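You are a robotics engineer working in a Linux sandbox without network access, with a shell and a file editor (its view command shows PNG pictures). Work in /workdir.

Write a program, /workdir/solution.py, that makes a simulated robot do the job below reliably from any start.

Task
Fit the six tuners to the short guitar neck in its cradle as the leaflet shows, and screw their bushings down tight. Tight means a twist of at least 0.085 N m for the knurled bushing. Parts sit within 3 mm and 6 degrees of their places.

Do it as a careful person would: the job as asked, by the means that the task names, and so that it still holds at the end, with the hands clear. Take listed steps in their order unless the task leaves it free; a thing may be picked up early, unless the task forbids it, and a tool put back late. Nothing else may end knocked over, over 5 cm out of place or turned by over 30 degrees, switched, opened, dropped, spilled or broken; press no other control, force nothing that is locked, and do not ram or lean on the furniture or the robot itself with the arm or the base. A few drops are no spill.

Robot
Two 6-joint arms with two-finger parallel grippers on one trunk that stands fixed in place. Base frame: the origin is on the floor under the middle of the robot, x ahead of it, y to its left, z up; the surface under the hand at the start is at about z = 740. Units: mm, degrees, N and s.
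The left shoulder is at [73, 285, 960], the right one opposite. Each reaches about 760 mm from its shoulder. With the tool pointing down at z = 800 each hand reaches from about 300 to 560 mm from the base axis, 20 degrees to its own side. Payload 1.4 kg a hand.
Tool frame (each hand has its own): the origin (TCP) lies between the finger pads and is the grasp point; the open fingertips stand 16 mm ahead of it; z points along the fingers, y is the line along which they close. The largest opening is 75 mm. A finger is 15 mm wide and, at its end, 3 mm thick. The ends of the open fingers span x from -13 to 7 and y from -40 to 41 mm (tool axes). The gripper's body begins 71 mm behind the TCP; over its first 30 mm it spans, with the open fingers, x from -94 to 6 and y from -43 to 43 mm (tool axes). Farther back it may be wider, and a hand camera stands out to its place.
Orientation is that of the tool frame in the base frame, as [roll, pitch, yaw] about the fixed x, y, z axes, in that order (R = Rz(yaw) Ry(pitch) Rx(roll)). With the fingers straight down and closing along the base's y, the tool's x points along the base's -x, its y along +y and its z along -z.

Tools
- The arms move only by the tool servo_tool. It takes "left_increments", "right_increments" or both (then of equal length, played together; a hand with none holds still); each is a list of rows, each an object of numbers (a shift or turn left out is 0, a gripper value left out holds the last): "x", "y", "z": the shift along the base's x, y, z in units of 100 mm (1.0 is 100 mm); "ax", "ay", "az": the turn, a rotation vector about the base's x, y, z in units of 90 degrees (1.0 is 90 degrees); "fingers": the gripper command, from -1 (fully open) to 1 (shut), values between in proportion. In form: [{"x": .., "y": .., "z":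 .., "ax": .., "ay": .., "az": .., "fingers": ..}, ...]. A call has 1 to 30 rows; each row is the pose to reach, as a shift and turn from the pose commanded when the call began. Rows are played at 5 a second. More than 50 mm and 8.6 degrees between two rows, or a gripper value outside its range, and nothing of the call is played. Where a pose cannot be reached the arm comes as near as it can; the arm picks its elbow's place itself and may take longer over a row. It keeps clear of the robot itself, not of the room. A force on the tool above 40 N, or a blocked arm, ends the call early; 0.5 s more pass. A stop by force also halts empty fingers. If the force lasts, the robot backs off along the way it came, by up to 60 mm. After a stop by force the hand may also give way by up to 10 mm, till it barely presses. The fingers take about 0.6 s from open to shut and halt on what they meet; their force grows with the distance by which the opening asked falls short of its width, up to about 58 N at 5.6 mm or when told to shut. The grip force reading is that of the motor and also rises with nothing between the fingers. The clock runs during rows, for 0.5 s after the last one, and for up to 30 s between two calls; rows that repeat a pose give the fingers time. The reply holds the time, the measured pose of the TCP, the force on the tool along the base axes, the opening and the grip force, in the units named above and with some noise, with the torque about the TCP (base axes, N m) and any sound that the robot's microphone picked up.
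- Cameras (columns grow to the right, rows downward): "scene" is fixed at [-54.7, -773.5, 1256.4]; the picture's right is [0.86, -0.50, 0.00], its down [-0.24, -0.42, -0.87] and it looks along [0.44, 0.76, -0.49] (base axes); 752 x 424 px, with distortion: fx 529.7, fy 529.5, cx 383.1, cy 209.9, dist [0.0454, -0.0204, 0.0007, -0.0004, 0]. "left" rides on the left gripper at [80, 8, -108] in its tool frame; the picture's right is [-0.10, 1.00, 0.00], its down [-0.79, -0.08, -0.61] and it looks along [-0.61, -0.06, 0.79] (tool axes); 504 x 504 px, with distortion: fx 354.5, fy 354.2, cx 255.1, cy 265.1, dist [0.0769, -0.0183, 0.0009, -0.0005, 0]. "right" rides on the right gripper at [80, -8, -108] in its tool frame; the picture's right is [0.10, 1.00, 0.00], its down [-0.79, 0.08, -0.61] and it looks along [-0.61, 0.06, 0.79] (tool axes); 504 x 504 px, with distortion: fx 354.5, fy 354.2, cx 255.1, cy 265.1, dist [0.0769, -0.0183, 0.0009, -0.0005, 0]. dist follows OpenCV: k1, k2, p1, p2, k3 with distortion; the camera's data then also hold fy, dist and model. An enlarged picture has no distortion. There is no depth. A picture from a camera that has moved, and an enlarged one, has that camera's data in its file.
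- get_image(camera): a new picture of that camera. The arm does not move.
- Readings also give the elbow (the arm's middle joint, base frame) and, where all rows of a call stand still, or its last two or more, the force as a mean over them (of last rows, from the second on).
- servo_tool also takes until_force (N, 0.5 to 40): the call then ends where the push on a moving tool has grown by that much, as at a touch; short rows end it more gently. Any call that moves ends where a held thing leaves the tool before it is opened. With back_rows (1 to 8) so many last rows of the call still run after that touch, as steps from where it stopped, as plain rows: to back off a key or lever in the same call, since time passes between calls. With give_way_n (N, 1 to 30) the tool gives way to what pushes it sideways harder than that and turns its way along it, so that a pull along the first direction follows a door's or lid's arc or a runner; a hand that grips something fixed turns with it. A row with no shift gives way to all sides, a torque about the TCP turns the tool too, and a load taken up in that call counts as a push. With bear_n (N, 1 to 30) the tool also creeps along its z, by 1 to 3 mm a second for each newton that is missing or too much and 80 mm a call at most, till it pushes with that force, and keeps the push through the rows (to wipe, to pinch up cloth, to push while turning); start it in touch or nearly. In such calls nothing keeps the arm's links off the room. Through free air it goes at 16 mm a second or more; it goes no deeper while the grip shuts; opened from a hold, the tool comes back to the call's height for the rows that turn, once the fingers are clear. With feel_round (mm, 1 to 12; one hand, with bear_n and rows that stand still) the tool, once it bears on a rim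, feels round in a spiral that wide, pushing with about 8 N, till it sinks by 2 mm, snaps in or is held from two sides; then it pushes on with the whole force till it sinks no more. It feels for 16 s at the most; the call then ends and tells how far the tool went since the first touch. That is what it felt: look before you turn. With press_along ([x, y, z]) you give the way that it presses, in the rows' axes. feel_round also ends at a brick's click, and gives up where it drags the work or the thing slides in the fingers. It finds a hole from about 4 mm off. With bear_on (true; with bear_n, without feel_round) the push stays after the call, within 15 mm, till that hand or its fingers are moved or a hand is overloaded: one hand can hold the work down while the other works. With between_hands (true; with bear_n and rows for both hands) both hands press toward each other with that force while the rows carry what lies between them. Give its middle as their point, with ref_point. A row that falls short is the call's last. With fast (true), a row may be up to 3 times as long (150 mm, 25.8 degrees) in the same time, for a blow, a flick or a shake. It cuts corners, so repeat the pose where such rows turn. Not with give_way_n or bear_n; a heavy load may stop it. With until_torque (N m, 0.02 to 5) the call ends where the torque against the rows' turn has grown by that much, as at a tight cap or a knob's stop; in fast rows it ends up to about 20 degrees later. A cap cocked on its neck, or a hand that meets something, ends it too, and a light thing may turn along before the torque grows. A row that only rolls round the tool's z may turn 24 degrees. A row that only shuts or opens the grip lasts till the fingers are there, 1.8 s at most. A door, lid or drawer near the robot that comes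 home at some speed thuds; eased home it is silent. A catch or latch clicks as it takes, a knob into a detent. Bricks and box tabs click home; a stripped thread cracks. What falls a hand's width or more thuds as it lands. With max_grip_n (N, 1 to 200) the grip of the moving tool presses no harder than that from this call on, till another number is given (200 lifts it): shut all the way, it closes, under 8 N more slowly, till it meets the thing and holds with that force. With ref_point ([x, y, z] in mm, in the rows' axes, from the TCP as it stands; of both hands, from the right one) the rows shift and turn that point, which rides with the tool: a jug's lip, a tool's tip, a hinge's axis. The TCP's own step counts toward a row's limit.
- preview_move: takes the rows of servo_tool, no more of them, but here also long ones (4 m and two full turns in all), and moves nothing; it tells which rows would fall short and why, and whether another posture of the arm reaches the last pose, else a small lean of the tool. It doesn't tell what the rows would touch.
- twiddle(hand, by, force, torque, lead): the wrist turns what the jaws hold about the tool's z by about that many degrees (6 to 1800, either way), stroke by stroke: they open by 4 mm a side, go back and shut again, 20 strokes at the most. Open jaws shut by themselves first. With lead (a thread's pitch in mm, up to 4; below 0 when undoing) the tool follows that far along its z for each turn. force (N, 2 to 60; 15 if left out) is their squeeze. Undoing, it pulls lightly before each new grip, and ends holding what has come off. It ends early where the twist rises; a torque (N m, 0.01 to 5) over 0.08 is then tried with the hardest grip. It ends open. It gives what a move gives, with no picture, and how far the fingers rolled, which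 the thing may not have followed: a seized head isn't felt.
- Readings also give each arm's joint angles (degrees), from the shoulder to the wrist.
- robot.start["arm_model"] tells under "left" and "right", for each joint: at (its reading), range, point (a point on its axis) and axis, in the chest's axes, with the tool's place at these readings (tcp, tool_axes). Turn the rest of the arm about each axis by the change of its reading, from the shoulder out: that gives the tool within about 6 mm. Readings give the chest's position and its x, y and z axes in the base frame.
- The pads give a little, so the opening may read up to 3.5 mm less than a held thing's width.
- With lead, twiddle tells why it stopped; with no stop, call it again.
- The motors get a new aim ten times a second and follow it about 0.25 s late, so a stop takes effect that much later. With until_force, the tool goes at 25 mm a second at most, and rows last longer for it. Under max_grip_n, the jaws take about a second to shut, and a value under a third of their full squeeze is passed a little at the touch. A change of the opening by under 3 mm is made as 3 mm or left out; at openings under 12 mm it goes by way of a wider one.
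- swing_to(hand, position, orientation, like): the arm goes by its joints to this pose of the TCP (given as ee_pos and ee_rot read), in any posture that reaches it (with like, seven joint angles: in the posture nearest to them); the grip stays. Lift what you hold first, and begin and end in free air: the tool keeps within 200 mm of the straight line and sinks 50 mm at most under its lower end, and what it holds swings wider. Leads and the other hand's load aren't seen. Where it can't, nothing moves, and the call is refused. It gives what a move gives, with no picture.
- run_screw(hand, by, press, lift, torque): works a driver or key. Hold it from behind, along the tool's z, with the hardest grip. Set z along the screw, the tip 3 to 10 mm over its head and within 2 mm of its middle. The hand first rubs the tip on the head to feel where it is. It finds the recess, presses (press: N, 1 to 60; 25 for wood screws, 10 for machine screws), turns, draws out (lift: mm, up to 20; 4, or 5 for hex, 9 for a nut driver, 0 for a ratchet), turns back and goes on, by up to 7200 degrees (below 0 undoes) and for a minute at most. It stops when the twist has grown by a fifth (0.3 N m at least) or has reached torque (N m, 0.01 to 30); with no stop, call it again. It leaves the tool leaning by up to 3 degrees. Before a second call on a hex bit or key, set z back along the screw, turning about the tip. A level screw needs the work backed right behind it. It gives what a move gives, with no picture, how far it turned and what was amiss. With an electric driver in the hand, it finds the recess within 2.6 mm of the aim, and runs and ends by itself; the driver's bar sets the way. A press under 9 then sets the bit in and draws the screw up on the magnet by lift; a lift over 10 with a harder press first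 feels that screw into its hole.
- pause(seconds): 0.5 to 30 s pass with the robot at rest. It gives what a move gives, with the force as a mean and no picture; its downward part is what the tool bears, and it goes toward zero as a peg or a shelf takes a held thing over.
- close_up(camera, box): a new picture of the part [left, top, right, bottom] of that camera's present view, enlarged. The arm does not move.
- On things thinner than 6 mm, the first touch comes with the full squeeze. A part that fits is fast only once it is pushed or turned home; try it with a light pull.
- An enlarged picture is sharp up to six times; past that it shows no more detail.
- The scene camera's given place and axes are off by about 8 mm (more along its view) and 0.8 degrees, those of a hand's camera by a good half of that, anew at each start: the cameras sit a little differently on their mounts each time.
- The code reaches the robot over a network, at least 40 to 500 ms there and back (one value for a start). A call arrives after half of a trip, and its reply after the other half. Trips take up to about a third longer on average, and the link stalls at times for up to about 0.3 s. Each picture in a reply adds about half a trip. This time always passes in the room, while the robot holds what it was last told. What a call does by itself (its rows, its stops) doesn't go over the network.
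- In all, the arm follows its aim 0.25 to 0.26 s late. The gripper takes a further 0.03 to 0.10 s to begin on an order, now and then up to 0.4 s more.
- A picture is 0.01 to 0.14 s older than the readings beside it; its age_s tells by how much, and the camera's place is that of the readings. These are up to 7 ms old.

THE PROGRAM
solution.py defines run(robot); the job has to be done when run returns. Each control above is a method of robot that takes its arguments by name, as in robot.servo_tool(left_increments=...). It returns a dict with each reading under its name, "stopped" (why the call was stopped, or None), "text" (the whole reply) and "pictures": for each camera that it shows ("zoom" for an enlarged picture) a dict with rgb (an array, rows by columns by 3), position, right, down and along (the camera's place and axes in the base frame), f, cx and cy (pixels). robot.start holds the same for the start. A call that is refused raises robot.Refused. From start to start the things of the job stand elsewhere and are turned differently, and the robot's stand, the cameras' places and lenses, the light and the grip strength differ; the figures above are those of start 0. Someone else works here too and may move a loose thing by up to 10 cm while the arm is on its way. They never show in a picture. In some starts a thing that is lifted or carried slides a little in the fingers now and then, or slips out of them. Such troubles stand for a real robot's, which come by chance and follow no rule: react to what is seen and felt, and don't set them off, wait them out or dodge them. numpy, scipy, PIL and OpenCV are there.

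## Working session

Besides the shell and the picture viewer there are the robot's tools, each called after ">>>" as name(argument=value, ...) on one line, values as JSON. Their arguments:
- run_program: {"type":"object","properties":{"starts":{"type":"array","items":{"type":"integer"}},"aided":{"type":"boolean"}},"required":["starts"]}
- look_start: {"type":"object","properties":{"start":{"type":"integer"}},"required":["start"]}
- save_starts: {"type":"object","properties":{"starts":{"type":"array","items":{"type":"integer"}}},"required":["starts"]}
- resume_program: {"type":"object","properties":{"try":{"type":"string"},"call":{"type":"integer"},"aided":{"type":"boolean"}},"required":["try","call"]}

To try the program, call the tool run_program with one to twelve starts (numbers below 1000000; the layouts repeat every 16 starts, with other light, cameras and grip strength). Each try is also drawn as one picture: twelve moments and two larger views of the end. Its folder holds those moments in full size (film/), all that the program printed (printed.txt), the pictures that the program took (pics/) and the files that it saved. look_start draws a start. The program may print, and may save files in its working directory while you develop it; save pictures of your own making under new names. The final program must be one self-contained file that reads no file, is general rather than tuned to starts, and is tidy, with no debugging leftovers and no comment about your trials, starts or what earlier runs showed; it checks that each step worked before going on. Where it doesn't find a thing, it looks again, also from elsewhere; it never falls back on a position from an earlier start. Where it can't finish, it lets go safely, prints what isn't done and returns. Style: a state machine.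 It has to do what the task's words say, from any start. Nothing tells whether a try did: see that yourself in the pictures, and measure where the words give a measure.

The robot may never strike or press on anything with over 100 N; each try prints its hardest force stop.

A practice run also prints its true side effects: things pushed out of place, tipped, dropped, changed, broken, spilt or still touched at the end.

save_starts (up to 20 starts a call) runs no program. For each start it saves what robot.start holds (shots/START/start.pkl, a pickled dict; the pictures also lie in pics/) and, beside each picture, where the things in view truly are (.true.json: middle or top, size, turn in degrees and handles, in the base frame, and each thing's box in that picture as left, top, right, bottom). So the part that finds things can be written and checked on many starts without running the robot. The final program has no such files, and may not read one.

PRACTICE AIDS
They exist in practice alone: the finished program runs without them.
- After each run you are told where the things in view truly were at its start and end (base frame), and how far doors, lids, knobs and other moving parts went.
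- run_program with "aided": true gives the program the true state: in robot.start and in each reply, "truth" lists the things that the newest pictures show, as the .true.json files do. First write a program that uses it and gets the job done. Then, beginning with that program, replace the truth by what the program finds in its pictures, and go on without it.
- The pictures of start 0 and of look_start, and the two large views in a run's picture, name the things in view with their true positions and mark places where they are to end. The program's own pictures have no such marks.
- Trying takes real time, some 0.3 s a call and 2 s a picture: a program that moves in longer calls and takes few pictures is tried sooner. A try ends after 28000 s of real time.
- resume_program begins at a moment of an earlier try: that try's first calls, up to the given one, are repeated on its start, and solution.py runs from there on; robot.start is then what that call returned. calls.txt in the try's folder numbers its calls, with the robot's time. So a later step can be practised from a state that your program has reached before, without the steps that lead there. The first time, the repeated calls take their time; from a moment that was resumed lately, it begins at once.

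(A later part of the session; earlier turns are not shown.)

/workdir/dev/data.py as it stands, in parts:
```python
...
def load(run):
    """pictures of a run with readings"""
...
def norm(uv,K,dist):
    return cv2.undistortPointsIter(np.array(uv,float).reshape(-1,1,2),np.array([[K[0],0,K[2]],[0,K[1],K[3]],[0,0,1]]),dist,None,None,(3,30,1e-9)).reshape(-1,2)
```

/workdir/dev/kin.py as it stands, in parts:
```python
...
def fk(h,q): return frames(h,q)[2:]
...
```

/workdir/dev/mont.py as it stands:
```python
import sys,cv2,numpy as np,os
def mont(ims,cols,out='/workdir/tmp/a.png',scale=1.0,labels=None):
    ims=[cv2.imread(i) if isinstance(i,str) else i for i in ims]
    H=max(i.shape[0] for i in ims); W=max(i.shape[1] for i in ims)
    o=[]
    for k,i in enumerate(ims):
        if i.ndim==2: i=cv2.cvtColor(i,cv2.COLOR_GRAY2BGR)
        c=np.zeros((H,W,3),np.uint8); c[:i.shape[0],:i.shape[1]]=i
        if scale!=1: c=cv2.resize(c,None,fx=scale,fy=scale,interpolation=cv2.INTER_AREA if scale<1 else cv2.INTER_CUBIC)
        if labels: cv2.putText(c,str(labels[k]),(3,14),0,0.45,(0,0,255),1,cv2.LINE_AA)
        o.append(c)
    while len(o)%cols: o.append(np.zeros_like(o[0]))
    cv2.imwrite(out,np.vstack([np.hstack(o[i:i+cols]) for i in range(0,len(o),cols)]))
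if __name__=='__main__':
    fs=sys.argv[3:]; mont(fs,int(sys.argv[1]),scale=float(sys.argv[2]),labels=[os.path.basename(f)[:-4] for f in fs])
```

```bash
cd /workdir; ls runs/009_start0/pics/*.png | wc -l; python3 dev/mont.py 4 0.9 $(ls runs/009_start0/pics/*.png | sed -n '4,12p;22,40p' | sed -n '1,1p;3,3p;4,9p;10,13p;15p;19,20p')
```

```text
32
```

View /workdir/tmp/a.png

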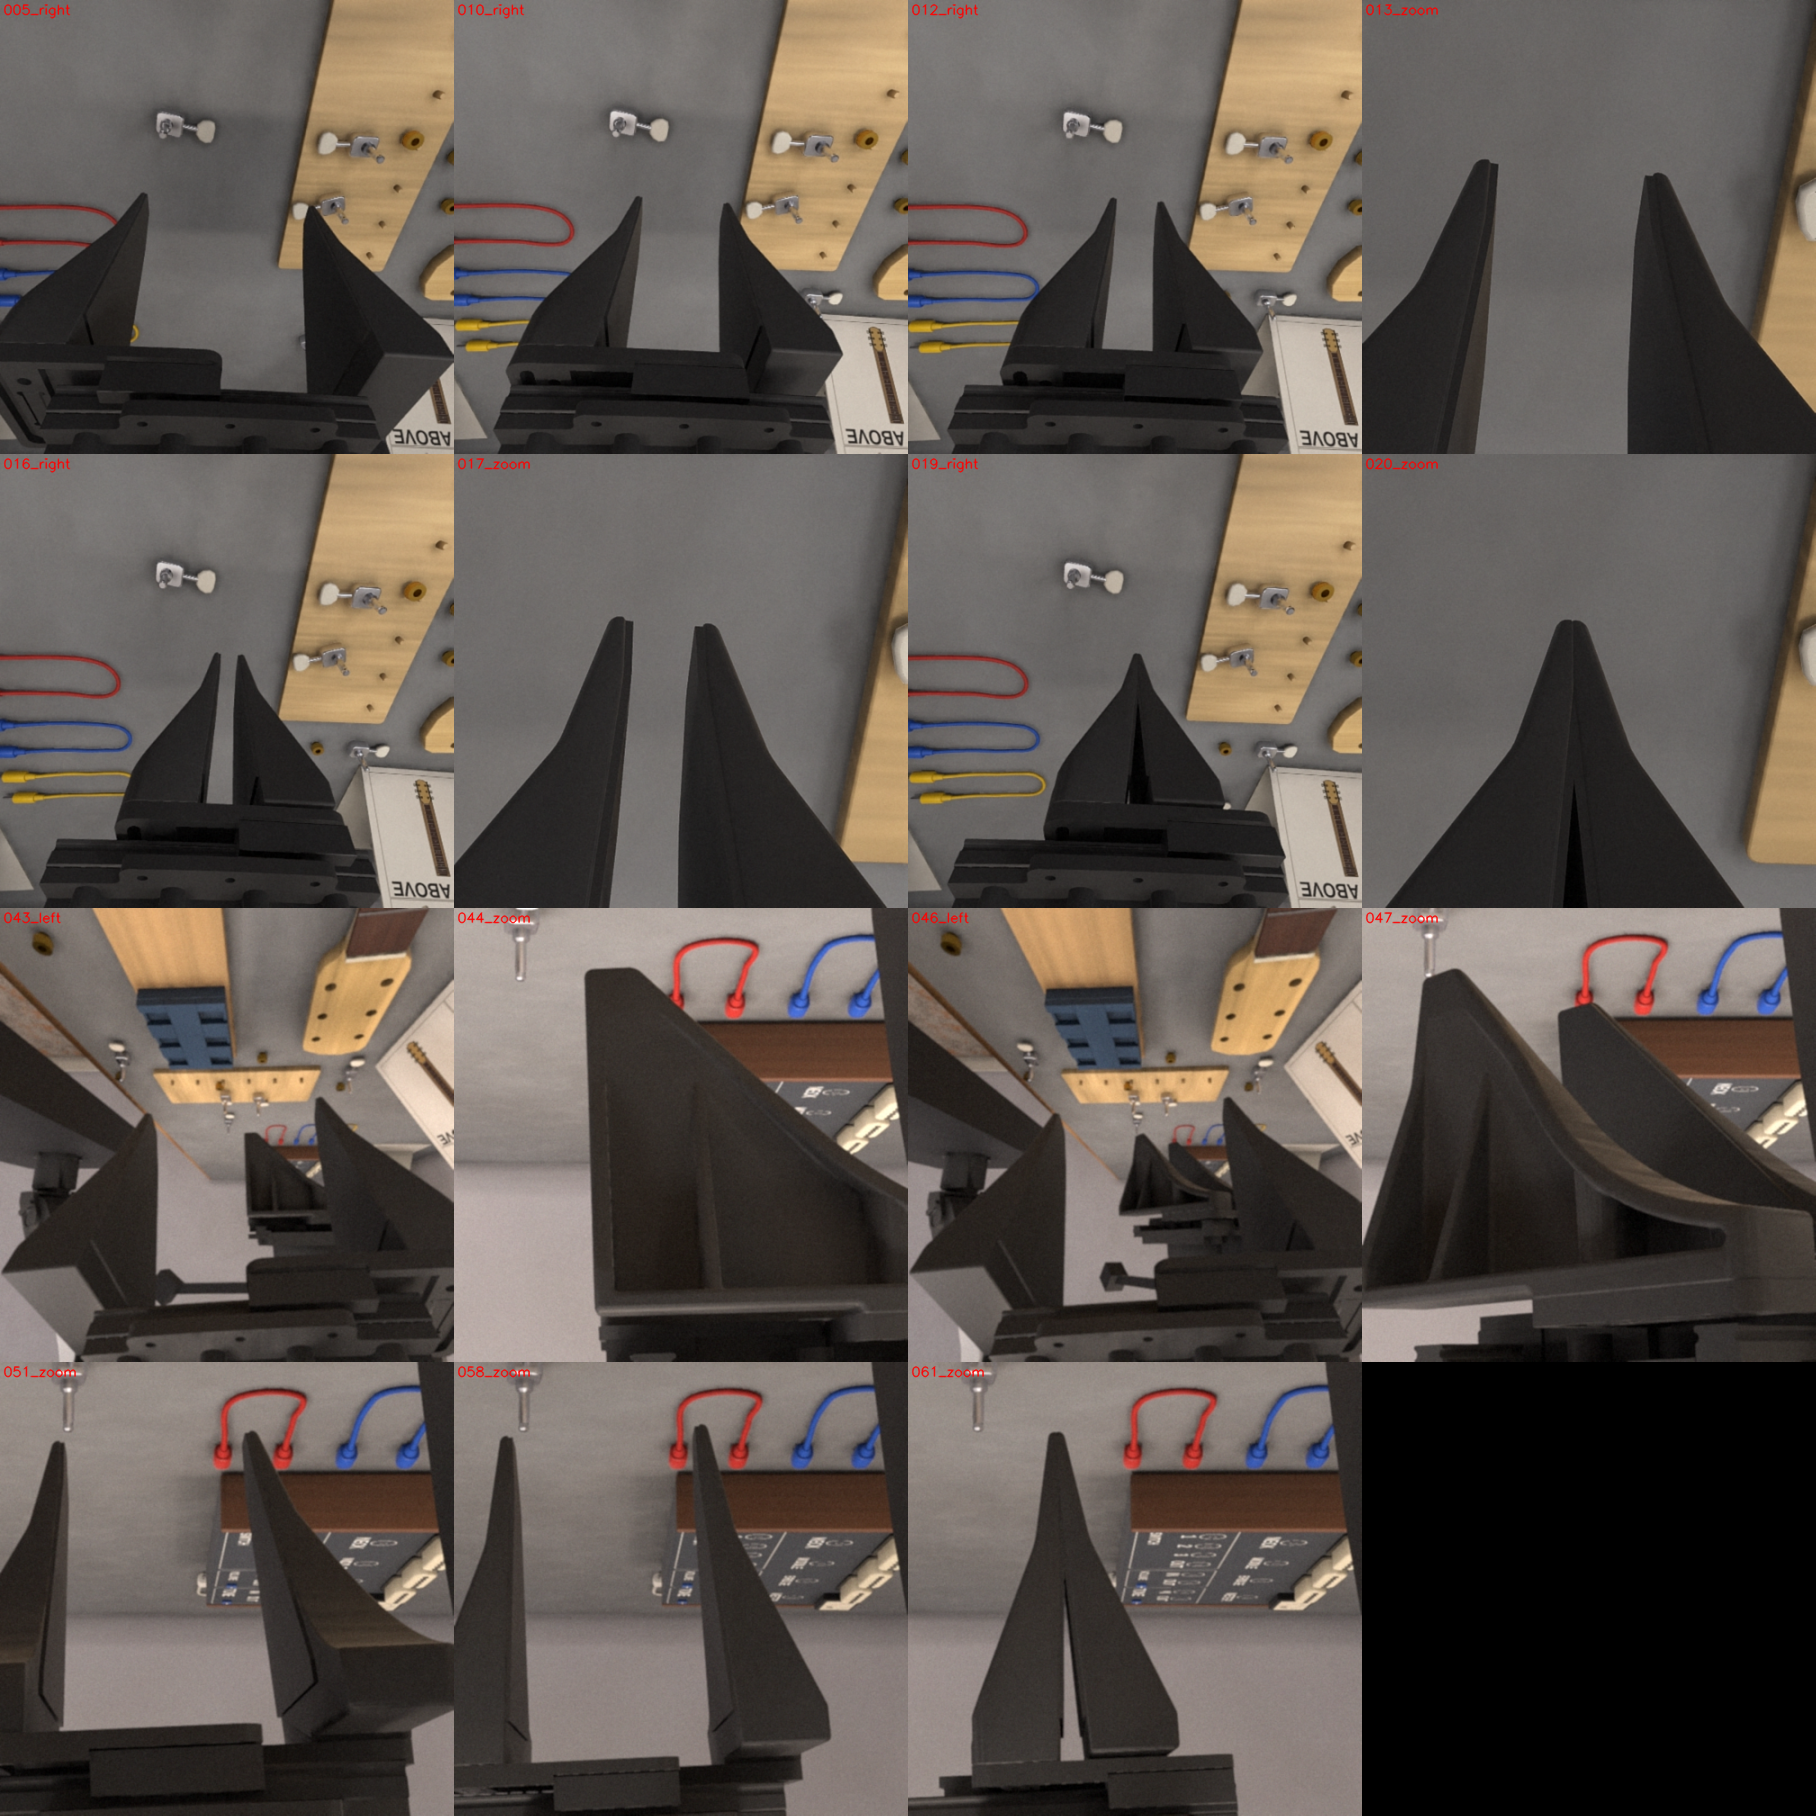

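```bash
cd /workdir
python3 -c "
import json,pickle
d=json.load(open('shots/0/pics/000_right.true.json'))
print(json.dumps(d)[:2500])
"; cat runs/009_start0/pics/013_zoom.json; cat runs/009_start0/pics/012_right.json; python3 dev/mont.py 3 1.2 runs/006_start0/pics/0{05,10,15,20,25,30}_zoom.png
```

```text
{"time_s": 0.0, "things": [{"name": "short guitar neck", "centre": [472.0, 124.0, 753.0], "size": [596.0, 75.0, 26.0], "yaw": -88.0, "tilt": 0, "foot_top_z": [740.0, 766.0], "box": [316, 224, 522, 289]}, {"name": "sealed tuner", "centre": [332.0, -445.0, 760.0], "size": [19.0, 48.0, 40.0], "yaw": -9.0, "tilt": 0, "foot_top_z": [740.0, 780.0], "box": [-16, 60, 61, 101]}, {"name": "sealed tuner", "centre": [625.0, -275.0, 760.0], "size": [19.0, 48.0, 40.0], "yaw": -54.0, "tilt": 0, "foot_top_z": [740.0, 780.0], "box": [211, 322, 240, 352]}, {"name": "sealed tuner", "centre": [337.0, -310.0, 769.0], "size": [19.0, 48.0, 40.0], "yaw": 180.0, "tilt": 0, "foot_top_z": [749.0, 789.0], "box": [166, 94, 225, 125]}, {"name": "sealed tuner", "centre": [397.0, -320.0, 769.0], "size": [19.0, 48.0, 40.0], "yaw": -163.0, "tilt": 0, "foot_top_z": [749.0, 789.0], "box": [159, 161, 213, 191]}, {"name": "sealed tuner", "centre": [207.0, -170.0, 760.0], "size": [19.0, 48.0, 40.0], "yaw": -8.0, "tilt": 0, "foot_top_z": [740.0, 780.0]}, {"name": "sealed tuner", "centre": [526.0, -226.0, 760.0], "size": [19.0, 48.0, 40.0], "yaw": -2.0, "tilt": 0, "foot_top_z": [740.0, 780.0], "box": [249, 272, 289, 302]}, {"name": "knurled bushing", "centre": [215.0, -1.0, 746.0], "size": [14.0, 14.0, 12.0], "yaw": -2.0, "tilt": 0, "foot_top_z": [740.0, 752.0]}, {"name": "knurled bushing", "centre": [347.0, -204.0, 746.0], "size": [14.0, 14.0, 12.0], "yaw": 155.0, "tilt": 0, "foot_top_z": [740.0, 752.0], "box":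 [306, 121, 324, 139]}, {"name": "knurled bushing", "centre": [331.0, -257.0, 755.0], "size": [14.0, 14.0, 12.0], "yaw": -41.0, "tilt": 0, "foot_top_z": [749.0, 761.0], "box": [250, 97, 267, 118]}, {"name": "knurled bushing", "centre": [396.0, -188.0, 746.0], "size": [14.0, 14.0, 12.0], "yaw": -160.0, "tilt": 0, "foot_top_z": [740.0, 752.0], "box": [314, 175, 330, 192]}, {"name": "knurled bushing", "centre": [525.0, -289.0, 746.0], "size": [14.0, 14.0, 12.0], "yaw": -42.0, "tilt": 0, "foot_top_z": [740.0, 752.0], "box": [210, 273, 222, 286]}, {"name": "tuner board", "centre": [357.0, -285.0, 749.0], "size": [120.0, 250.0, 18.0], "yaw": -90.0, "tilt": 0, "foot_top_z": [740.0, 757.0], "box": [146, -2, 311, 253]}, {"name": "neck cradle", "centre": [317.0, 120.0, 765.0], "size": [590.0, 90.0, 50.0], "yaw": -90.0, "tilt": 0, "foot_top_z": [740.0, 790.0], "box": [342, 25, 526, 165]}, {"name": "red patch lead", "centre": [439.0, -567.0, 743.0], "corners": [[427.0, -521.0, 742.0], [419.0, -627.0, 
{"position": [250.0, -427.3, 1008.9], "right": [-0.0966, 0.9953, -0.0015], "down": [0.7895, 0.0774, 0.6089], "along": [0.6061, 0.0576, -0.7932], "f": 1279.5, "cx": 234.4, "cy": 341.9, "age_s": 0.085}{"position": [250.0, -427.3, 1008.9], "right": [-0.0966, 0.9953, -0.0015], "down": [0.7894, 0.0774, 0.6089], "along": [0.6061, 0.0576, -0.7932], "f": 354.5, "cx": 255.1, "cy": 265.1, "fy": 354.2, "dist": [0.0769, -0.0183, 0.0009, -0.0005, 0], "model": "radial", "age_s": 0.079}
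```

View /workdir/tmp/a.png

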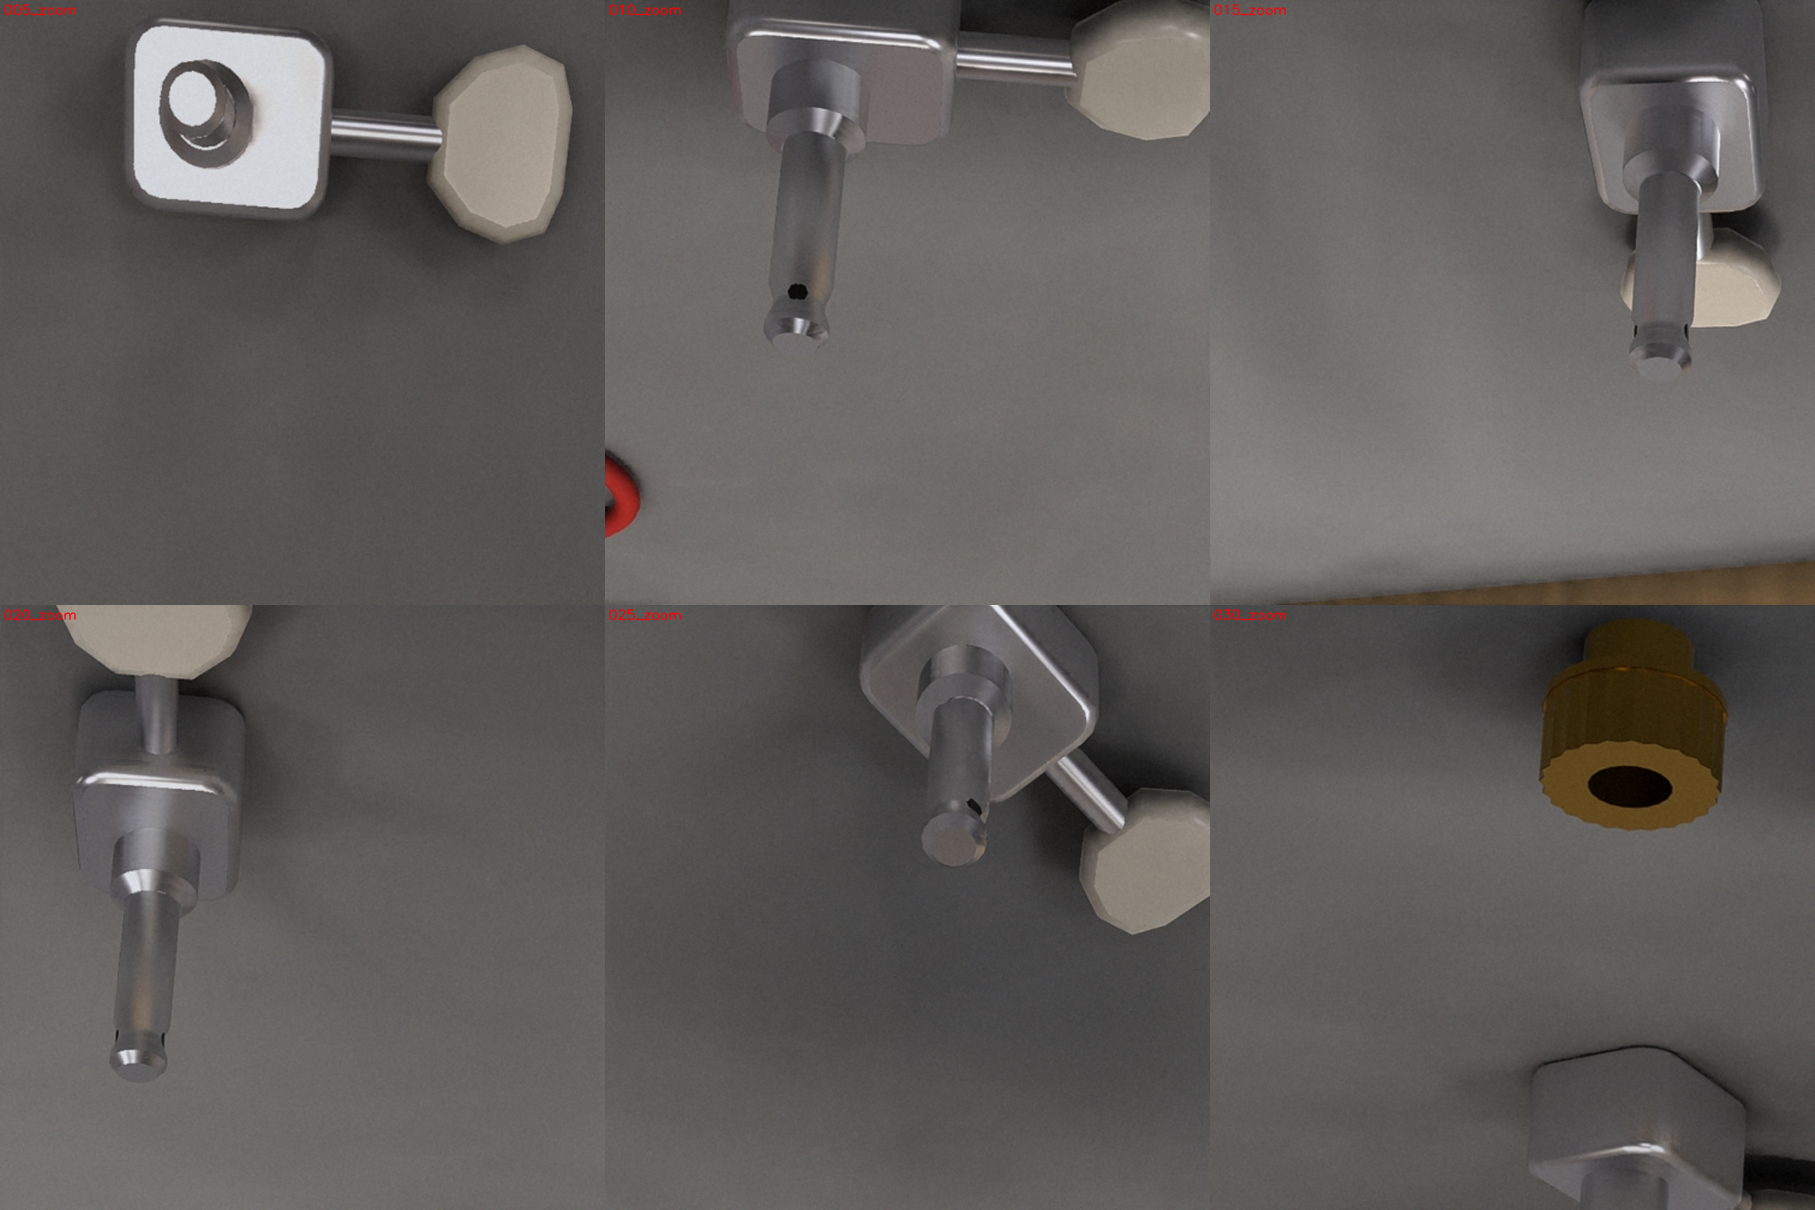

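```bash
cd /workdir; cat > dev/mot.py <<'EOF'
import numpy as np, cv2
from scipy.optimize import least_squares
from scipy.spatial.transform import Rotation

X, Y, Z = np.eye(3)
DOWN = np.diag([-1.0, 1.0, -1.0])

def turn(vector):
    """Rotation matrices for rotation vectors in degrees."""
    v = np.radians(np.asarray(vector, float))
    return Rotation.from_rotvec(v.reshape(-1, 3)).as_matrix().reshape(v.shape[:-1] + (3, 3))

def about(axis, degrees):
    return turn(np.multiply.outer(degrees, axis))

def turn_of(matrix):
    return Rotation.from_matrix(matrix).as_rotvec(degrees=True)

def pose(position=(0, 0, 0), rotation=np.eye(3)):
    position, rotation = np.asarray(position, float), np.asarray(rotation, float)
    out = np.zeros(np.broadcast_shapes(position.shape[:-1], rotation.shape[:-2]) + (4, 4))
    out[..., :3, :3], out[..., :3, 3], out[..., 3, 3] = rotation, position, 1
    return out

def inv(T):
    return np.linalg.inv(T)

def apply(T, points):
    return np.asarray(points, float) @ T[:3, :3].T + T[:3, 3]

def shifted(T, shift):
    return pose(shift) @ T

def nudged(T, step):
    return pose(T[..., :3, 3] + step[..., :3], turn(step[..., 3:]) @ T[..., :3, :3])

def gap(A, B):
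    """The shift and turn that lead from pose A to pose B."""
    return np.r_[B[:3, 3] - A[:3, 3], turn_of(B[:3, :3] @ A[:3, :3].T)]

def unit(v):
    return v / np.maximum(np.linalg.norm(v, axis=-1, keepdims=True), 1e-9)

ARM_BASE = {"left": np.array([60.0, 300.0, 960.0]), "right": np.array([60.0, -300.0, 960.0])}
JOINT_LOW = np.array([-148, -88, 24, -88, -88, -118.0])
JOINT_HIGH = np.array([148, 118, 175, 88, 88, 118.0])
WRIST_TO_TCP = np.array([44, 0, 166.3])
FRICTION_LAG = np.array([0.15, 0.3, 0.3, 0.5, 0.42, 0.55])

def chain(side, q):
    """Joint origins, joint axes and tool pose for joint angles q (any leading shape)."""
    q = np.asarray(q, float)
    R1 = about(Z, q[..., 0])
    R2 = R1 @ about(Y, q[..., 1])
    R3 = R2 @ about(Y, q[..., 2] - 90)
    R4 = R3 @ about(Y, q[..., 3] - 90)
    R5 = R4 @ about(X, -q[..., 4])
    R6 = R5 @ about(Z, -q[..., 5]) @ DOWN
    shoulder = ARM_BASE[side] + R1 @ [20, 0, 0]
    elbow = shoulder + R2 @ [0, 0, 264]
    knuckle = elbow + R3 @ [245, 0, 60]
    wrist = knuckle + R4 @ [0, 0, -74]
    origins = np.stack([0 * shoulder + ARM_BASE[side], shoulder, elbow, knuckle, wrist, wrist], -2)
    axes = np.stack([R1[..., 2], R1[..., 1], R1[..., 1], R1[..., 1], -R4[..., 0], -R5[..., 2]], -2)
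    return origins, axes, pose(wrist + R6 @ WRIST_TO_TCP, R6)

def forward(side, q):
    return chain(side, q)[2]

def inverse(side, T):
    """Joint angles for tool poses; NaN where the arm is too short."""
    R = T[..., :3, :3]
    wrist = T[..., :3, 3] - R @ WRIST_TO_TCP - ARM_BASE[side]
    q1 = np.degrees(np.arctan2(wrist[..., 1], wrist[..., 0]))
    M = about(Z, -q1) @ R @ DOWN
    pitch = np.arctan2(M[..., 0, 2], M[..., 2, 2])
    u = np.hypot(wrist[..., 0], wrist[..., 1]) - 20 + 74 * np.sin(pitch)
    v = wrist[..., 2] + 74 * np.cos(pitch)
    forearm = np.hypot(245, 60)
    cosine = (u * u + v * v - 264 ** 2 - forearm ** 2) / (2 * 264 * forearm)
    bend = np.arccos(np.where(np.abs(cosine) <= 1, cosine, np.nan))
    q2 = np.arctan2(u, v) - np.arctan2(forearm * np.sin(bend), 264 + forearm * np.cos(bend))
    q3 = bend + np.arctan2(60, 245)
    rest = [q2, q3, pitch + np.pi - q2 - q3, np.arcsin(np.clip(M[..., 1, 2], -1, 1)), -np.arctan2(M[..., 1, 0], M[..., 1, 1])]
    return np.stack([q1, *np.degrees(rest)], -1)

def gravity(side, q):
    """Torque of the arm's own weight on each joint, N m."""
    origins, axes, tool = chain(side, q)
    middles = (origins[..., 1:4, :] + origins[..., 2:5, :]) / 2
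    hand = origins[..., 4:, :] + np.array([[20], [80]]) * tool[..., None, :3, 2]
    centres = np.concatenate([middles, hand], -2)
    weights = np.triu(np.ones((6, 5)), -1) * np.array([1.4, 1.0, 0.45, 0.4, 0.6]) * 9.81e-3
    levers = weights @ centres - weights.sum(1)[:, None] * origins
    return (np.cross(levers, -Z) * axes).sum(-1)

class Arm:
    def __init__(self, side, start):
        self.side = side
        self.offset, self.sag, self.shift = np.zeros(6), np.zeros(6), np.zeros(3)
        self.slack = np.zeros(6)
        self.q = inverse(side, self.read_pose(start))
        self.aim = self.q.copy()
        self.bias = np.zeros(6)
        self.heading = np.zeros(6)
        self.note(start)

    def read_pose(self, reply):
        return pose(reply[self.side + "_ee_pos"], Rotation.from_euler("xyz", reply[self.side + "_ee_rot"], degrees=True).as_matrix())

    def note(self, reply):
        q = inverse(self.side, self.read_pose(reply))
        self.slack = np.clip(self.slack + (q - self.q) / 0.15, -1, 1)
        self.q = q
        self.width = reply[self.side + "_gripper_width"]
        self.force = np.array(reply.get(self.side + "_mean force", reply[self.side + "_wrist_force"]))
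        self.torque = np.array(reply[self.side + "_wrist_torque"])

    def error(self, q):
        return self.offset + self.sag * gravity(self.side, np.nan_to_num(q))

    def tool(self):
        return shifted(forward(self.side, self.q + self.error(self.q) - 0.09 * self.slack), self.shift)

    def joints(self, T):
        q = inverse(self.side, shifted(T, -self.shift))
        return q - self.error(q - self.error(q))

    def margin(self, T):
        q = self.joints(T)
        return np.nan_to_num(np.minimum(q - JOINT_LOW, JOINT_HIGH - q).min(-1), nan=-99)

class Mover:
    def __init__(self, robot):
        self.robot = robot
        self.arms = {side: Arm(side, robot.start) for side in ("left", "right")}
        self.last = robot.start

    def call(self, name, **arguments):
        reply = getattr(self.robot, name)(**arguments)
        if "left_ee_pos" in reply:
            self.last = reply
            for arm in self.arms.values():
                arm.note(reply)
        return reply

    def play(self, arm, aims, fingers=None, **options):
        origin = forward(arm.side, arm.aim)
        rows = []
        for i, T in enumerate(forward(arm.side, aims)):
            row = dict(zip(("x", "y", "z", "ax", "ay", "az"), (gap(origin, T) / [100, 100, 100, 90, 90, 90]).tolist()))
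            if fingers is not None:
                row["fingers"] = float(1 - np.broadcast_to(fingers, len(aims))[i] / 37.5)
            rows.append(row)
        reply = self.call("servo_tool", **{arm.side + "_increments": rows}, **options)
        arm.aim = arm.q.copy() if reply["stopped"] else aims[-1]
        if reply["stopped"]: arm.bias[:] = 0
        return reply

    def follow(self, arm, path, hold=1, fingers=None, **options):
        path = np.vstack([arm.q, path])
        assert np.all((path > JOINT_LOW - [0,0,8,0,0,0]) & (path < JOINT_HIGH+.5)), path
        aims = []
        heading = arm.heading
        for a, b in zip(path, path[1:]):
            heading = np.clip(heading + (b - a) / 0.06, -1, 1)
            aims.append(b + (FRICTION_LAG + 0.09) * heading + arm.bias)
        arm.heading = heading
        aims = np.array(aims + aims[-1:] * hold)
        for first in range(0, len(aims), 30):
            reply = self.play(arm, aims[first:first + 30], fingers, **options)
            if reply["stopped"]:
                break
        return reply

    def line(self, arm, T, step=20, angle=5, **options):
        start = shifted(forward(arm.side, arm.q + arm.error(arm.q)), arm.shift)
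        d = gap(start, T)
        n = int(max(np.linalg.norm(d[:3]) / step, np.linalg.norm(d[3:]) / angle)) + 1
        return self.follow(arm, arm.joints(nudged(start, np.outer(np.arange(1, n + 1) / n, d))), **options)

    def swing(self, arm, T, step=35, angle=6.5, **options):
        q = arm.joints(T)
        fine = np.linspace(arm.q, q, 201)
        tools = forward(arm.side, fine)
        cost = np.maximum(np.linalg.norm(np.diff(tools[:, :3, 3], axis=0), axis=1) / step,
                          np.linalg.norm(turn_of(tools[1:, :3, :3] @ tools[:-1, :3, :3].transpose(0, 2, 1)), axis=1) / angle)
        run = np.r_[0, np.cumsum(cost)]
        share = np.interp(np.linspace(0, run[-1], int(run[-1]) + 2)[1:], run, np.linspace(0, 1, 201))
        return self.follow(arm, arm.q + np.outer(share, q - arm.q), **options)

    def grip(self, arm, width, rows=3, **options):
        return self.play(arm, np.array([arm.aim] * rows), width, **options)

    def sync(self, arm, T=None):
        q = arm.q if T is None else arm.joints(T)
        N = forward(arm.side, q)
        self.call("swing_to", hand=arm.side, position=N[:3, 3].tolist(), orientation=Rotation.from_matrix(N[:3, :3]).as_euler("xyz", degrees=True).tolist())
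        arm.aim = q.copy(); arm.bias[:] = 0

def hand(position, yaw=0, lean=0, side=0):
    return pose(position, about(Z, yaw) @ about(Y, -np.asarray(lean)) @ about(X, side) @ DOWN)
EOF
cat > dev/xp.py <<'EOF'
from mot import *
import pickle,time
np.set_printoptions(precision=2,suppress=True,linewidth=190)
class XM(Mover):
    def __init__(s,robot):
        s.log=[]; s.n=0; s.truth={}
        super().__init__(robot)
        y=np.load('/workdir/tmp/y_right.npy'); a=s.arms['right']; a.offset=y[:6]; a.sag=y[6:12]; a.shift=y[24:27]; a.dm=y[12:18]
        a=s.arms['left']; a.offset=np.array([0.41,-1.04,0.72,6.29,0.53,1.91]); a.sag=np.array([0,0.08,-0.31,2.24,3.9,0]); a.shift=np.array([21.5,1.5,-5.9]); a.dm=np.array([-1,-3.2,5.2,-0.63,0.24,0.07])
        s.R,s.L=s.arms['right'],s.arms['left']
        s.rec('start',{},robot.start)
    def rec(s,name,kw,r):
        d={k:v for k,v in r.items() if k!='pictures'}
        d['pics']={c:{a:b for a,b in p.items() if a!='rgb'} for c,p in r['pictures'].items()}
        s.log.append(dict(n=s.n,name=name,kw=kw,r=d,tool={h:a.tool() for h,a in s.arms.items()},q={h:a.q for h,a in s.arms.items()},aim={h:a.aim for h,a in s.arms.items()},t=time.time()))
    def call(s,name,**kw):
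        r=super().call(name,**kw); s.n+=1; s.rec(name,kw,r)
        first=r['text'].split('clock')[0].strip()
        if 'left_ee_pos' in r and (r['stopped'] or first): print('  ',s.n,name,'stopped',r['stopped'],'|',first)
        if 'sound' in r['text']: print('  ',[l for l in r['text'].split('\n') if 'sound' in l])
        return r
    def save(s): pickle.dump(s.log,open('log.pkl','wb'))
    def show(s,a,T,tag=''):
        print(s.n,tag,'t',s.last['clock'],'p',a.tool()[:3,3],'err',gap(T,a.tool()),'F',a.force,'M',a.torque,'w',a.width,s.last[a.side+'_grip_force'])
    def zoom(s,a,target,size):
        sg=1 if a.side=='left' else -1
        C=a.tool()@pose(np.array([80,8*sg,-108.])+a.dm[:3],np.array([[-0.10*sg,1,0],[-0.79,-0.08*sg,-0.61],[-0.61,-0.06*sg,0.79]]).T)
        c=apply(inv(C),target); u=np.array([255,265])+354*c[:2]/c[2]; w=max(354*size/c[2]/2,42); u=np.clip(u,w,504-w)
        return s.call('close_up',camera=a.side,box=[int(u[0]-w),int(u[1]-w),int(u[0]+w),int(u[1]+w)])
    def near(s,r,name,p,d=40):
        return [(t['centre'],t['yaw'],t['tilt']) for t in r.get('truth',[]) if name in t['name'] and np.linalg.norm(np.array(t['centre'])-p)<d]
EOF
cat > solution.py <<'EOF'
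import sys,os,time
sys.path.insert(0,'/workdir/dev')
from xp import *
def run(robot):
    m=XM(robot); a=m.R
    print(type(robot.start['truth']), str(robot.start['truth'])[:300])
    m.swing(m.L,hand([330,330,980]))
    m.sync(a)
    c=np.array([397,-320,769.]); yaw=-163; d=about(Z,yaw)@Y; post=c-15*d; post[2]=749
    T=hand(post+[0,0,26+16],0)
    m.swing(a,shifted(T,[0,0,40]),fingers=24); m.show(a,shifted(T,[0,0,40]),'above'); m.zoom(a,post+[0,0,25],90)
    m.line(a,T,hold=2); m.show(a,T,'at'); m.zoom(a,post+[0,0,25],90)
    m.grip(a,0,4,max_grip_n=30); m.show(a,T,'grip'); r=m.zoom(a,post+[0,0,25],90); print(m.near(r,'tuner',c))
    held=inv(a.tool())@pose(post,about(Z,yaw))
    m.line(a,shifted(T,[0,0,50])); r=m.zoom(a,post+[0,0,75],90); print(m.near(r,'tuner',c+[0,0,50]))
    P=pose([317+24,-107,764],about(Z,-90)); G=P@inv(held)
    m.swing(a,shifted(G,[0,0,40])); m.line(a,shifted(G,[0,0,10]),hold=2); m.show(a,shifted(G,[0,0,10]),'over'); r=m.zoom(a,P[:3,3]+[8,0,20],90); print(m.near(r,'tuner',P[:3,3]))
    for dx,dy in [(0,0),(0,1),(0,-1),(0,2),(0,-2),(0,3),(0,-3),(1,0),(-1,0),(2,0),(-2,0),(3,0),(-3,0),(0,0)]:
        m.line(a,shifted(G,[dx,dy,14]),hold=0); m.line(a,shifted(G,[dx,dy,8]),hold=0); e0=gap(G,a.tool())[:3]
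        m.line(a,shifted(G,[dx,dy,-2]),step=2.5,hold=3); print(dx,dy,'from',e0,end=' '); m.show(a,G,'in')
        if (dx,dy) in[(0,0),(0,2),(2,0)]: m.zoom(a,P[:3,3]+[8,0,10],90)
    m.grip(a,20); m.line(a,shifted(G,[0,0,40])); r=m.zoom(a,P[:3,3]+[8,0,10],90); print(m.near(r,'tuner',P[:3,3]))
    m.save()
EOF
python3 -c "
import sys; sys.path.insert(0,'dev')
from xp import *
import kin,time
q=np.array([20,30,80,60,10,30.]); print(forward('right',q),kin.fk('right',q),inverse('right',forward('right',q)),gravity('right',q))
t=time.time()
for i in range(100): gravity('right',q)
print(time.time()-t)
"
```

```text
[[  -0.96    0.2     0.22  445.08]
 [   0.18    0.98   -0.1  -167.52]
 [  -0.24   -0.06   -0.97  916.68]
 [   0.      0.      0.      1.  ]] (array([ 445.08, -167.52,  916.68]), array([[-0.96,  0.2 ,  0.22],
       [ 0.18,  0.98, -0.1 ],
       [-0.24, -0.06, -0.97]])) [20. 30. 80. 60. 10. 30.] [ 0.    9.12  5.05  0.25 -0.09 -0.  ]
0.03786492347717285
```

>>> run_program(starts=[0], aided=true)

```text
start 0: the program ran to its end; ended at 75 s after 62 calls; force stops 0; side effects: none; picture: runs/010_start0/film.png
truly, at the start (base frame, mm): short guitar neck middle [472.0, 124.0, 753.0], turned -88.0 degrees; sealed tuner middle [332.0, -445.0, 760.0], turned -9.0 degrees; sealed tuner middle [625.0, -275.0, 760.0], turned -54.0 degrees; sealed tuner middle [337.0, -310.0, 769.0], turned 180.0 degrees; sealed tuner middle [397.0, -320.0, 769.0], turned -163.0 degrees; sealed tuner middle [207.0, -170.0, 760.0], turned -8.0 degrees; sealed tuner middle [526.0, -226.0, 760.0], turned -2.0 degrees; knurled bushing middle [215.0, -1.0, 746.0], turned -2.0 degrees; knurled bushing middle [347.0, -204.0, 746.0], turned 155.0 degrees; knurled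 bushing middle [331.0, -257.0, 755.0], turned -41.0 degrees; knurled bushing middle [396.0, -188.0, 746.0], turned -160.0 degrees; knurled bushing middle [525.0, -289.0, 746.0], turned -42.0 degrees; tuner board middle [357.0, -285.0, 749.0], turned -90.0 degrees; neck cradle middle [317.0, 120.0, 765.0], turned -90.0 degrees; red patch lead middle [439.0, -567.0, 743.0]; tuner leaflet middle [663.0, -21.0, 873.0], turned -93.0 degrees
truly, at the end (base frame, mm): short guitar neck middle [472.0, 124.0, 753.0], turned -88.0 degrees; sealed tuner middle [332.0, -445.0, 760.0], turned -9.0 degrees; sealed tuner middle [625.0, -275.0, 760.0], turned -54.0 degrees; sealed tuner middle [337.0, -310.0, 769.0], turned -180.0 degrees; sealed tuner middle [355.0, -115.0, 785.0], turned -96.0 degrees; sealed tuner middle [207.0, -170.0, 760.0], turned -8.0 degrees; sealed tuner middle [526.0, -226.0, 760.0], turned -2.0 degrees; knurled bushing middle [215.0, -1.0, 746.0], turned -2.0 degrees; knurled bushing middle [347.0, -204.0, 746.0], turned 155.0 degrees; knurled bushing middle [331.0, -257.0, 755.0], turned -41.0 degrees; knurled bushing middle [396.0, -188.0, 746.0], turned -160.0 degrees; knurled bushing middle [525.0, -289.0, 746.0], turned -42.0 degrees; tuner board middle [357.0, -285.0, 749.0], turned -90.0 degrees; neck cradle middle [317.0, 120.0, 765.0], turned -90.0 degrees; tuner leaflet middle [663.0, -21.0, 873.0], turned -93.0 degrees; carton middle [317.0, 610.0, 750.0], turned 0.0 degrees
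[-1.73 -3.34  0.34 -0.24  0.58 -0.36] F [-0.56 -0.78  2.06] M [0.   0.06 0.  ] w 4.8 30.0
[([354.0, -109.0, 792.0], -90.0, 1)]
0 0 from [-3.27 -3.33 10.05] 16 in t 20.8 p [ 336.44 -113.12  810.71] err [-3.28 -4.95  4.68 -1.22  0.66  0.07] F [ 0.26  1.93 20.52] M [-0.08  0.28 -0.01] w 4.6 30.1
0 1 from [-1.88  0.79  7.7 ] 20 in t 25.0 p [ 337.6  -113.49  807.46] err [-2.13 -5.32  1.43 -1.33  0.74 -0.15] F [-1.51 -0.84 12.66] M [-0.03 -0.03 -0.07] w 4.6 29.9
0 -1 from [ 0.13 -1.92  5.27] 23 in t 28.8 p [ 339.2  -111.19  807.98] err [-0.53 -3.02  1.95 -0.78  0.18  0.03] F [-0.51 -0.04 16.23] M [ 0.23  0.19 -0.03] w 4.6 30.0
0 2 from [-0.72  1.22  8.38] 26 in t 32.9 p [ 337.19 -110.81  807.96] err [-2.54 -2.64  1.93 -1.37  0.24  0.48] F [ 0.34  0.74 15.57] M [ 0.14  0.15 -0.01] w 4.6 30.3
0 -2 from [-2.48 -2.86  7.91] 30 in t 37.0 p [ 337.67 -113.63  807.45] err [-2.06 -5.46  1.42 -0.81  0.39 -0.11] F [-0.34  1.04 13.98] M [0.2  0.16 0.03] w 4.6 30.0
0 3 from [-0.9   0.22  4.87] 33 in t 40.7 p [ 337.22 -110.83  807.68] err [-2.51 -2.66  1.65 -1.4   0.23 -0.04] F [ 0.66  0.1  14.63] M [ 0.17  0.18 -0.03] w 4.6 30.2
0 -3 from [-2.31 -4.19  6.59] 36 in t 44.5 p [ 337.8  -115.91  804.28] err [-1.93 -7.74 -1.75 -1.01  0.36 -0.01] F [-2.27 -1.15  8.35] M [0.   0.04 0.07] w 4.6 30.4
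1 0 from [-1.36 -2.28  9.39] 39 in t 48.5 p [ 337.05 -114.09  806.53] err [-2.68 -5.92  0.5  -1.28  0.53 -0.01] F [-2.01 -2.52 10.7 ] M [ 0.15  0.06 -0.09] w 4.6 29.9
-1 0 from [-2.71 -2.09  8.31] 42 in t 52.3 p [ 337.13 -111.3   808.06] err [-2.6  -3.13  2.03 -1.04  0.34  0.09] F [-2.31 -1.86 11.58] M [ 0.17  0.07 -0.02] w 4.6 29.7
2 0 from [-0.   -2.09  7.96] 45 in t 56.1 p [ 337.63 -115.29  804.84] err [-2.1  -7.12 -1.19 -1.4   0.46  0.04] F [-0.27 -0.77  8.78] M [-0.05  0.04  0.09] w 4.6 29.7
-2 0 from [-2.58  0.08  6.95] 49 in t 60.2 p [ 335.79 -113.51  806.56] err [-3.94 -5.34  0.53 -1.08  0.16  0.25] F [ 0.47  0.19 12.01] M [ 0.11  0.09 -0.04] w 4.6 30.4
3 0 from [ 1.33 -0.78  7.96] 52 in t 64.0 p [ 340.9  -111.82  807.63] err [ 1.17 -3.65  1.6  -1.01  0.45 -0.21] F [-2.35 -1.62 11.77] M [0.15 0.1  0.04] w 4.6 30.2
-3 0 from [-5.18 -2.03  7.71] 55 in t 67.8 p [ 336.41 -113.12  806.87] err [-3.32 -4.95  0.84 -1.19 -0.45 -0.13] F [-1.01  0.06 16.23] M [ 0.21  0.09 -0.01] w 4.6 29.6
0 0 from [-1.54 -2.12  7.3 ] 58 in t 71.8 p [ 336.71 -110.96  807.5 ] err [-3.02 -2.79  1.47 -0.76  0.65  0.25] F [-1.28 -1.56 12.93] M [ 0.13  0.08 -0.01] w 4.6 29.6
[([355.0, -115.0, 785.0], -96.0, 45)]
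```

```bash
cd /workdir; head -12 runs/010_start0/printed.txt | cut -c1-400; python3 dev/mont.py 4 0.9 $(ls runs/010_start0/pics/*zoom.png)
```

```text
<class 'list'> [{'name': 'short guitar neck', 'centre': [472.0, 124.0, 753.0], 'size': [596.0, 75.0, 26.0], 'yaw': -88.0, 'tilt': 0, 'foot_top_z': [740.0, 766.0]}, {'name': 'sealed tuner', 'centre': [332.0, -445.0, 760.0], 'size': [19.0, 48.0, 40.0], 'yaw': -9.0, 'tilt': 0, 'foot_top_z': [740.0, 780.0]}, {'name': 
3 above t 5.6 p [ 391.32 -307.66  831.27] err [-1.3  -2.    0.27 -0.01  0.41 -0.09] F [-0.6  0.9  1.2] M [ 0.    0.01 -0.03] w 23.7 0.0
5 at t 7.3 p [ 390.91 -304.67  791.76] err [-1.71  0.98  0.76  0.01  0.34 -0.18] F [-0.19 -0.25  1.66] M [-0.01  0.03  0.05] w 23.7 0.0
7 grip t 9.8 p [ 391.13 -304.78  791.03] err [-1.49  0.87  0.03  0.09  0.17 -0.22] F [ 1.01 -0.14  1.7 ] M [-0.04  0.06 -0.02] w 4.8 30.6
[([397.0, -317.0, 769.0], -163.0, 0)]
[([399.0, -317.0, 821.0], -163.0, 1)]
12 over t 16.6 p [ 337.99 -111.51  816.37] err [-1.73 -3.34  0.34 -0.24  0.58 -0.36] F [-0.56 -0.78  2.06] M [0.   0.06 0.  ] w 4.8 30.0
[([354.0, -109.0, 792.0], -90.0, 1)]
0 0 from [-3.27 -3.33 10.05] 16 in t 20.8 p [ 336.44 -113.12  810.71] err [-3.28 -4.95  4.68 -1.22  0.66  0.07] F [ 0.26  1.93 20.52] M [-0.08  0.28 -0.01] w 4.6 30.1
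0 1 from [-1.88  0.79  7.7 ] 20 in t 25.0 p [ 337.6  -113.49  807.46] err [-2.13 -5.32  1.43 -1.33  0.74 -0.15] F [-1.51 -0.84 12.66] M [-0.03 -0.03 -0.07] w 4.6 29.9
0 -1 from [ 0.13 -1.92  5.27] 23 in t 28.8 p [ 339.2  -111.19  807.98] err [-0.53 -3.02  1.95 -0.78  0.18  0.03] F [-0.51 -0.04 16.23] M [ 0.23  0.19 -0.03] w 4.6 30.0
0 2 from [-0.72  1.22  8.38] 26 in t 32.9 p [ 337.19 -110.81  807.96] err [-2.54 -2.64  1.93 -1.37  0.24  0.48] F [ 0.34  0.74 15.57] M [ 0.14  0.15 -0.01] w 4.6 30.3
```

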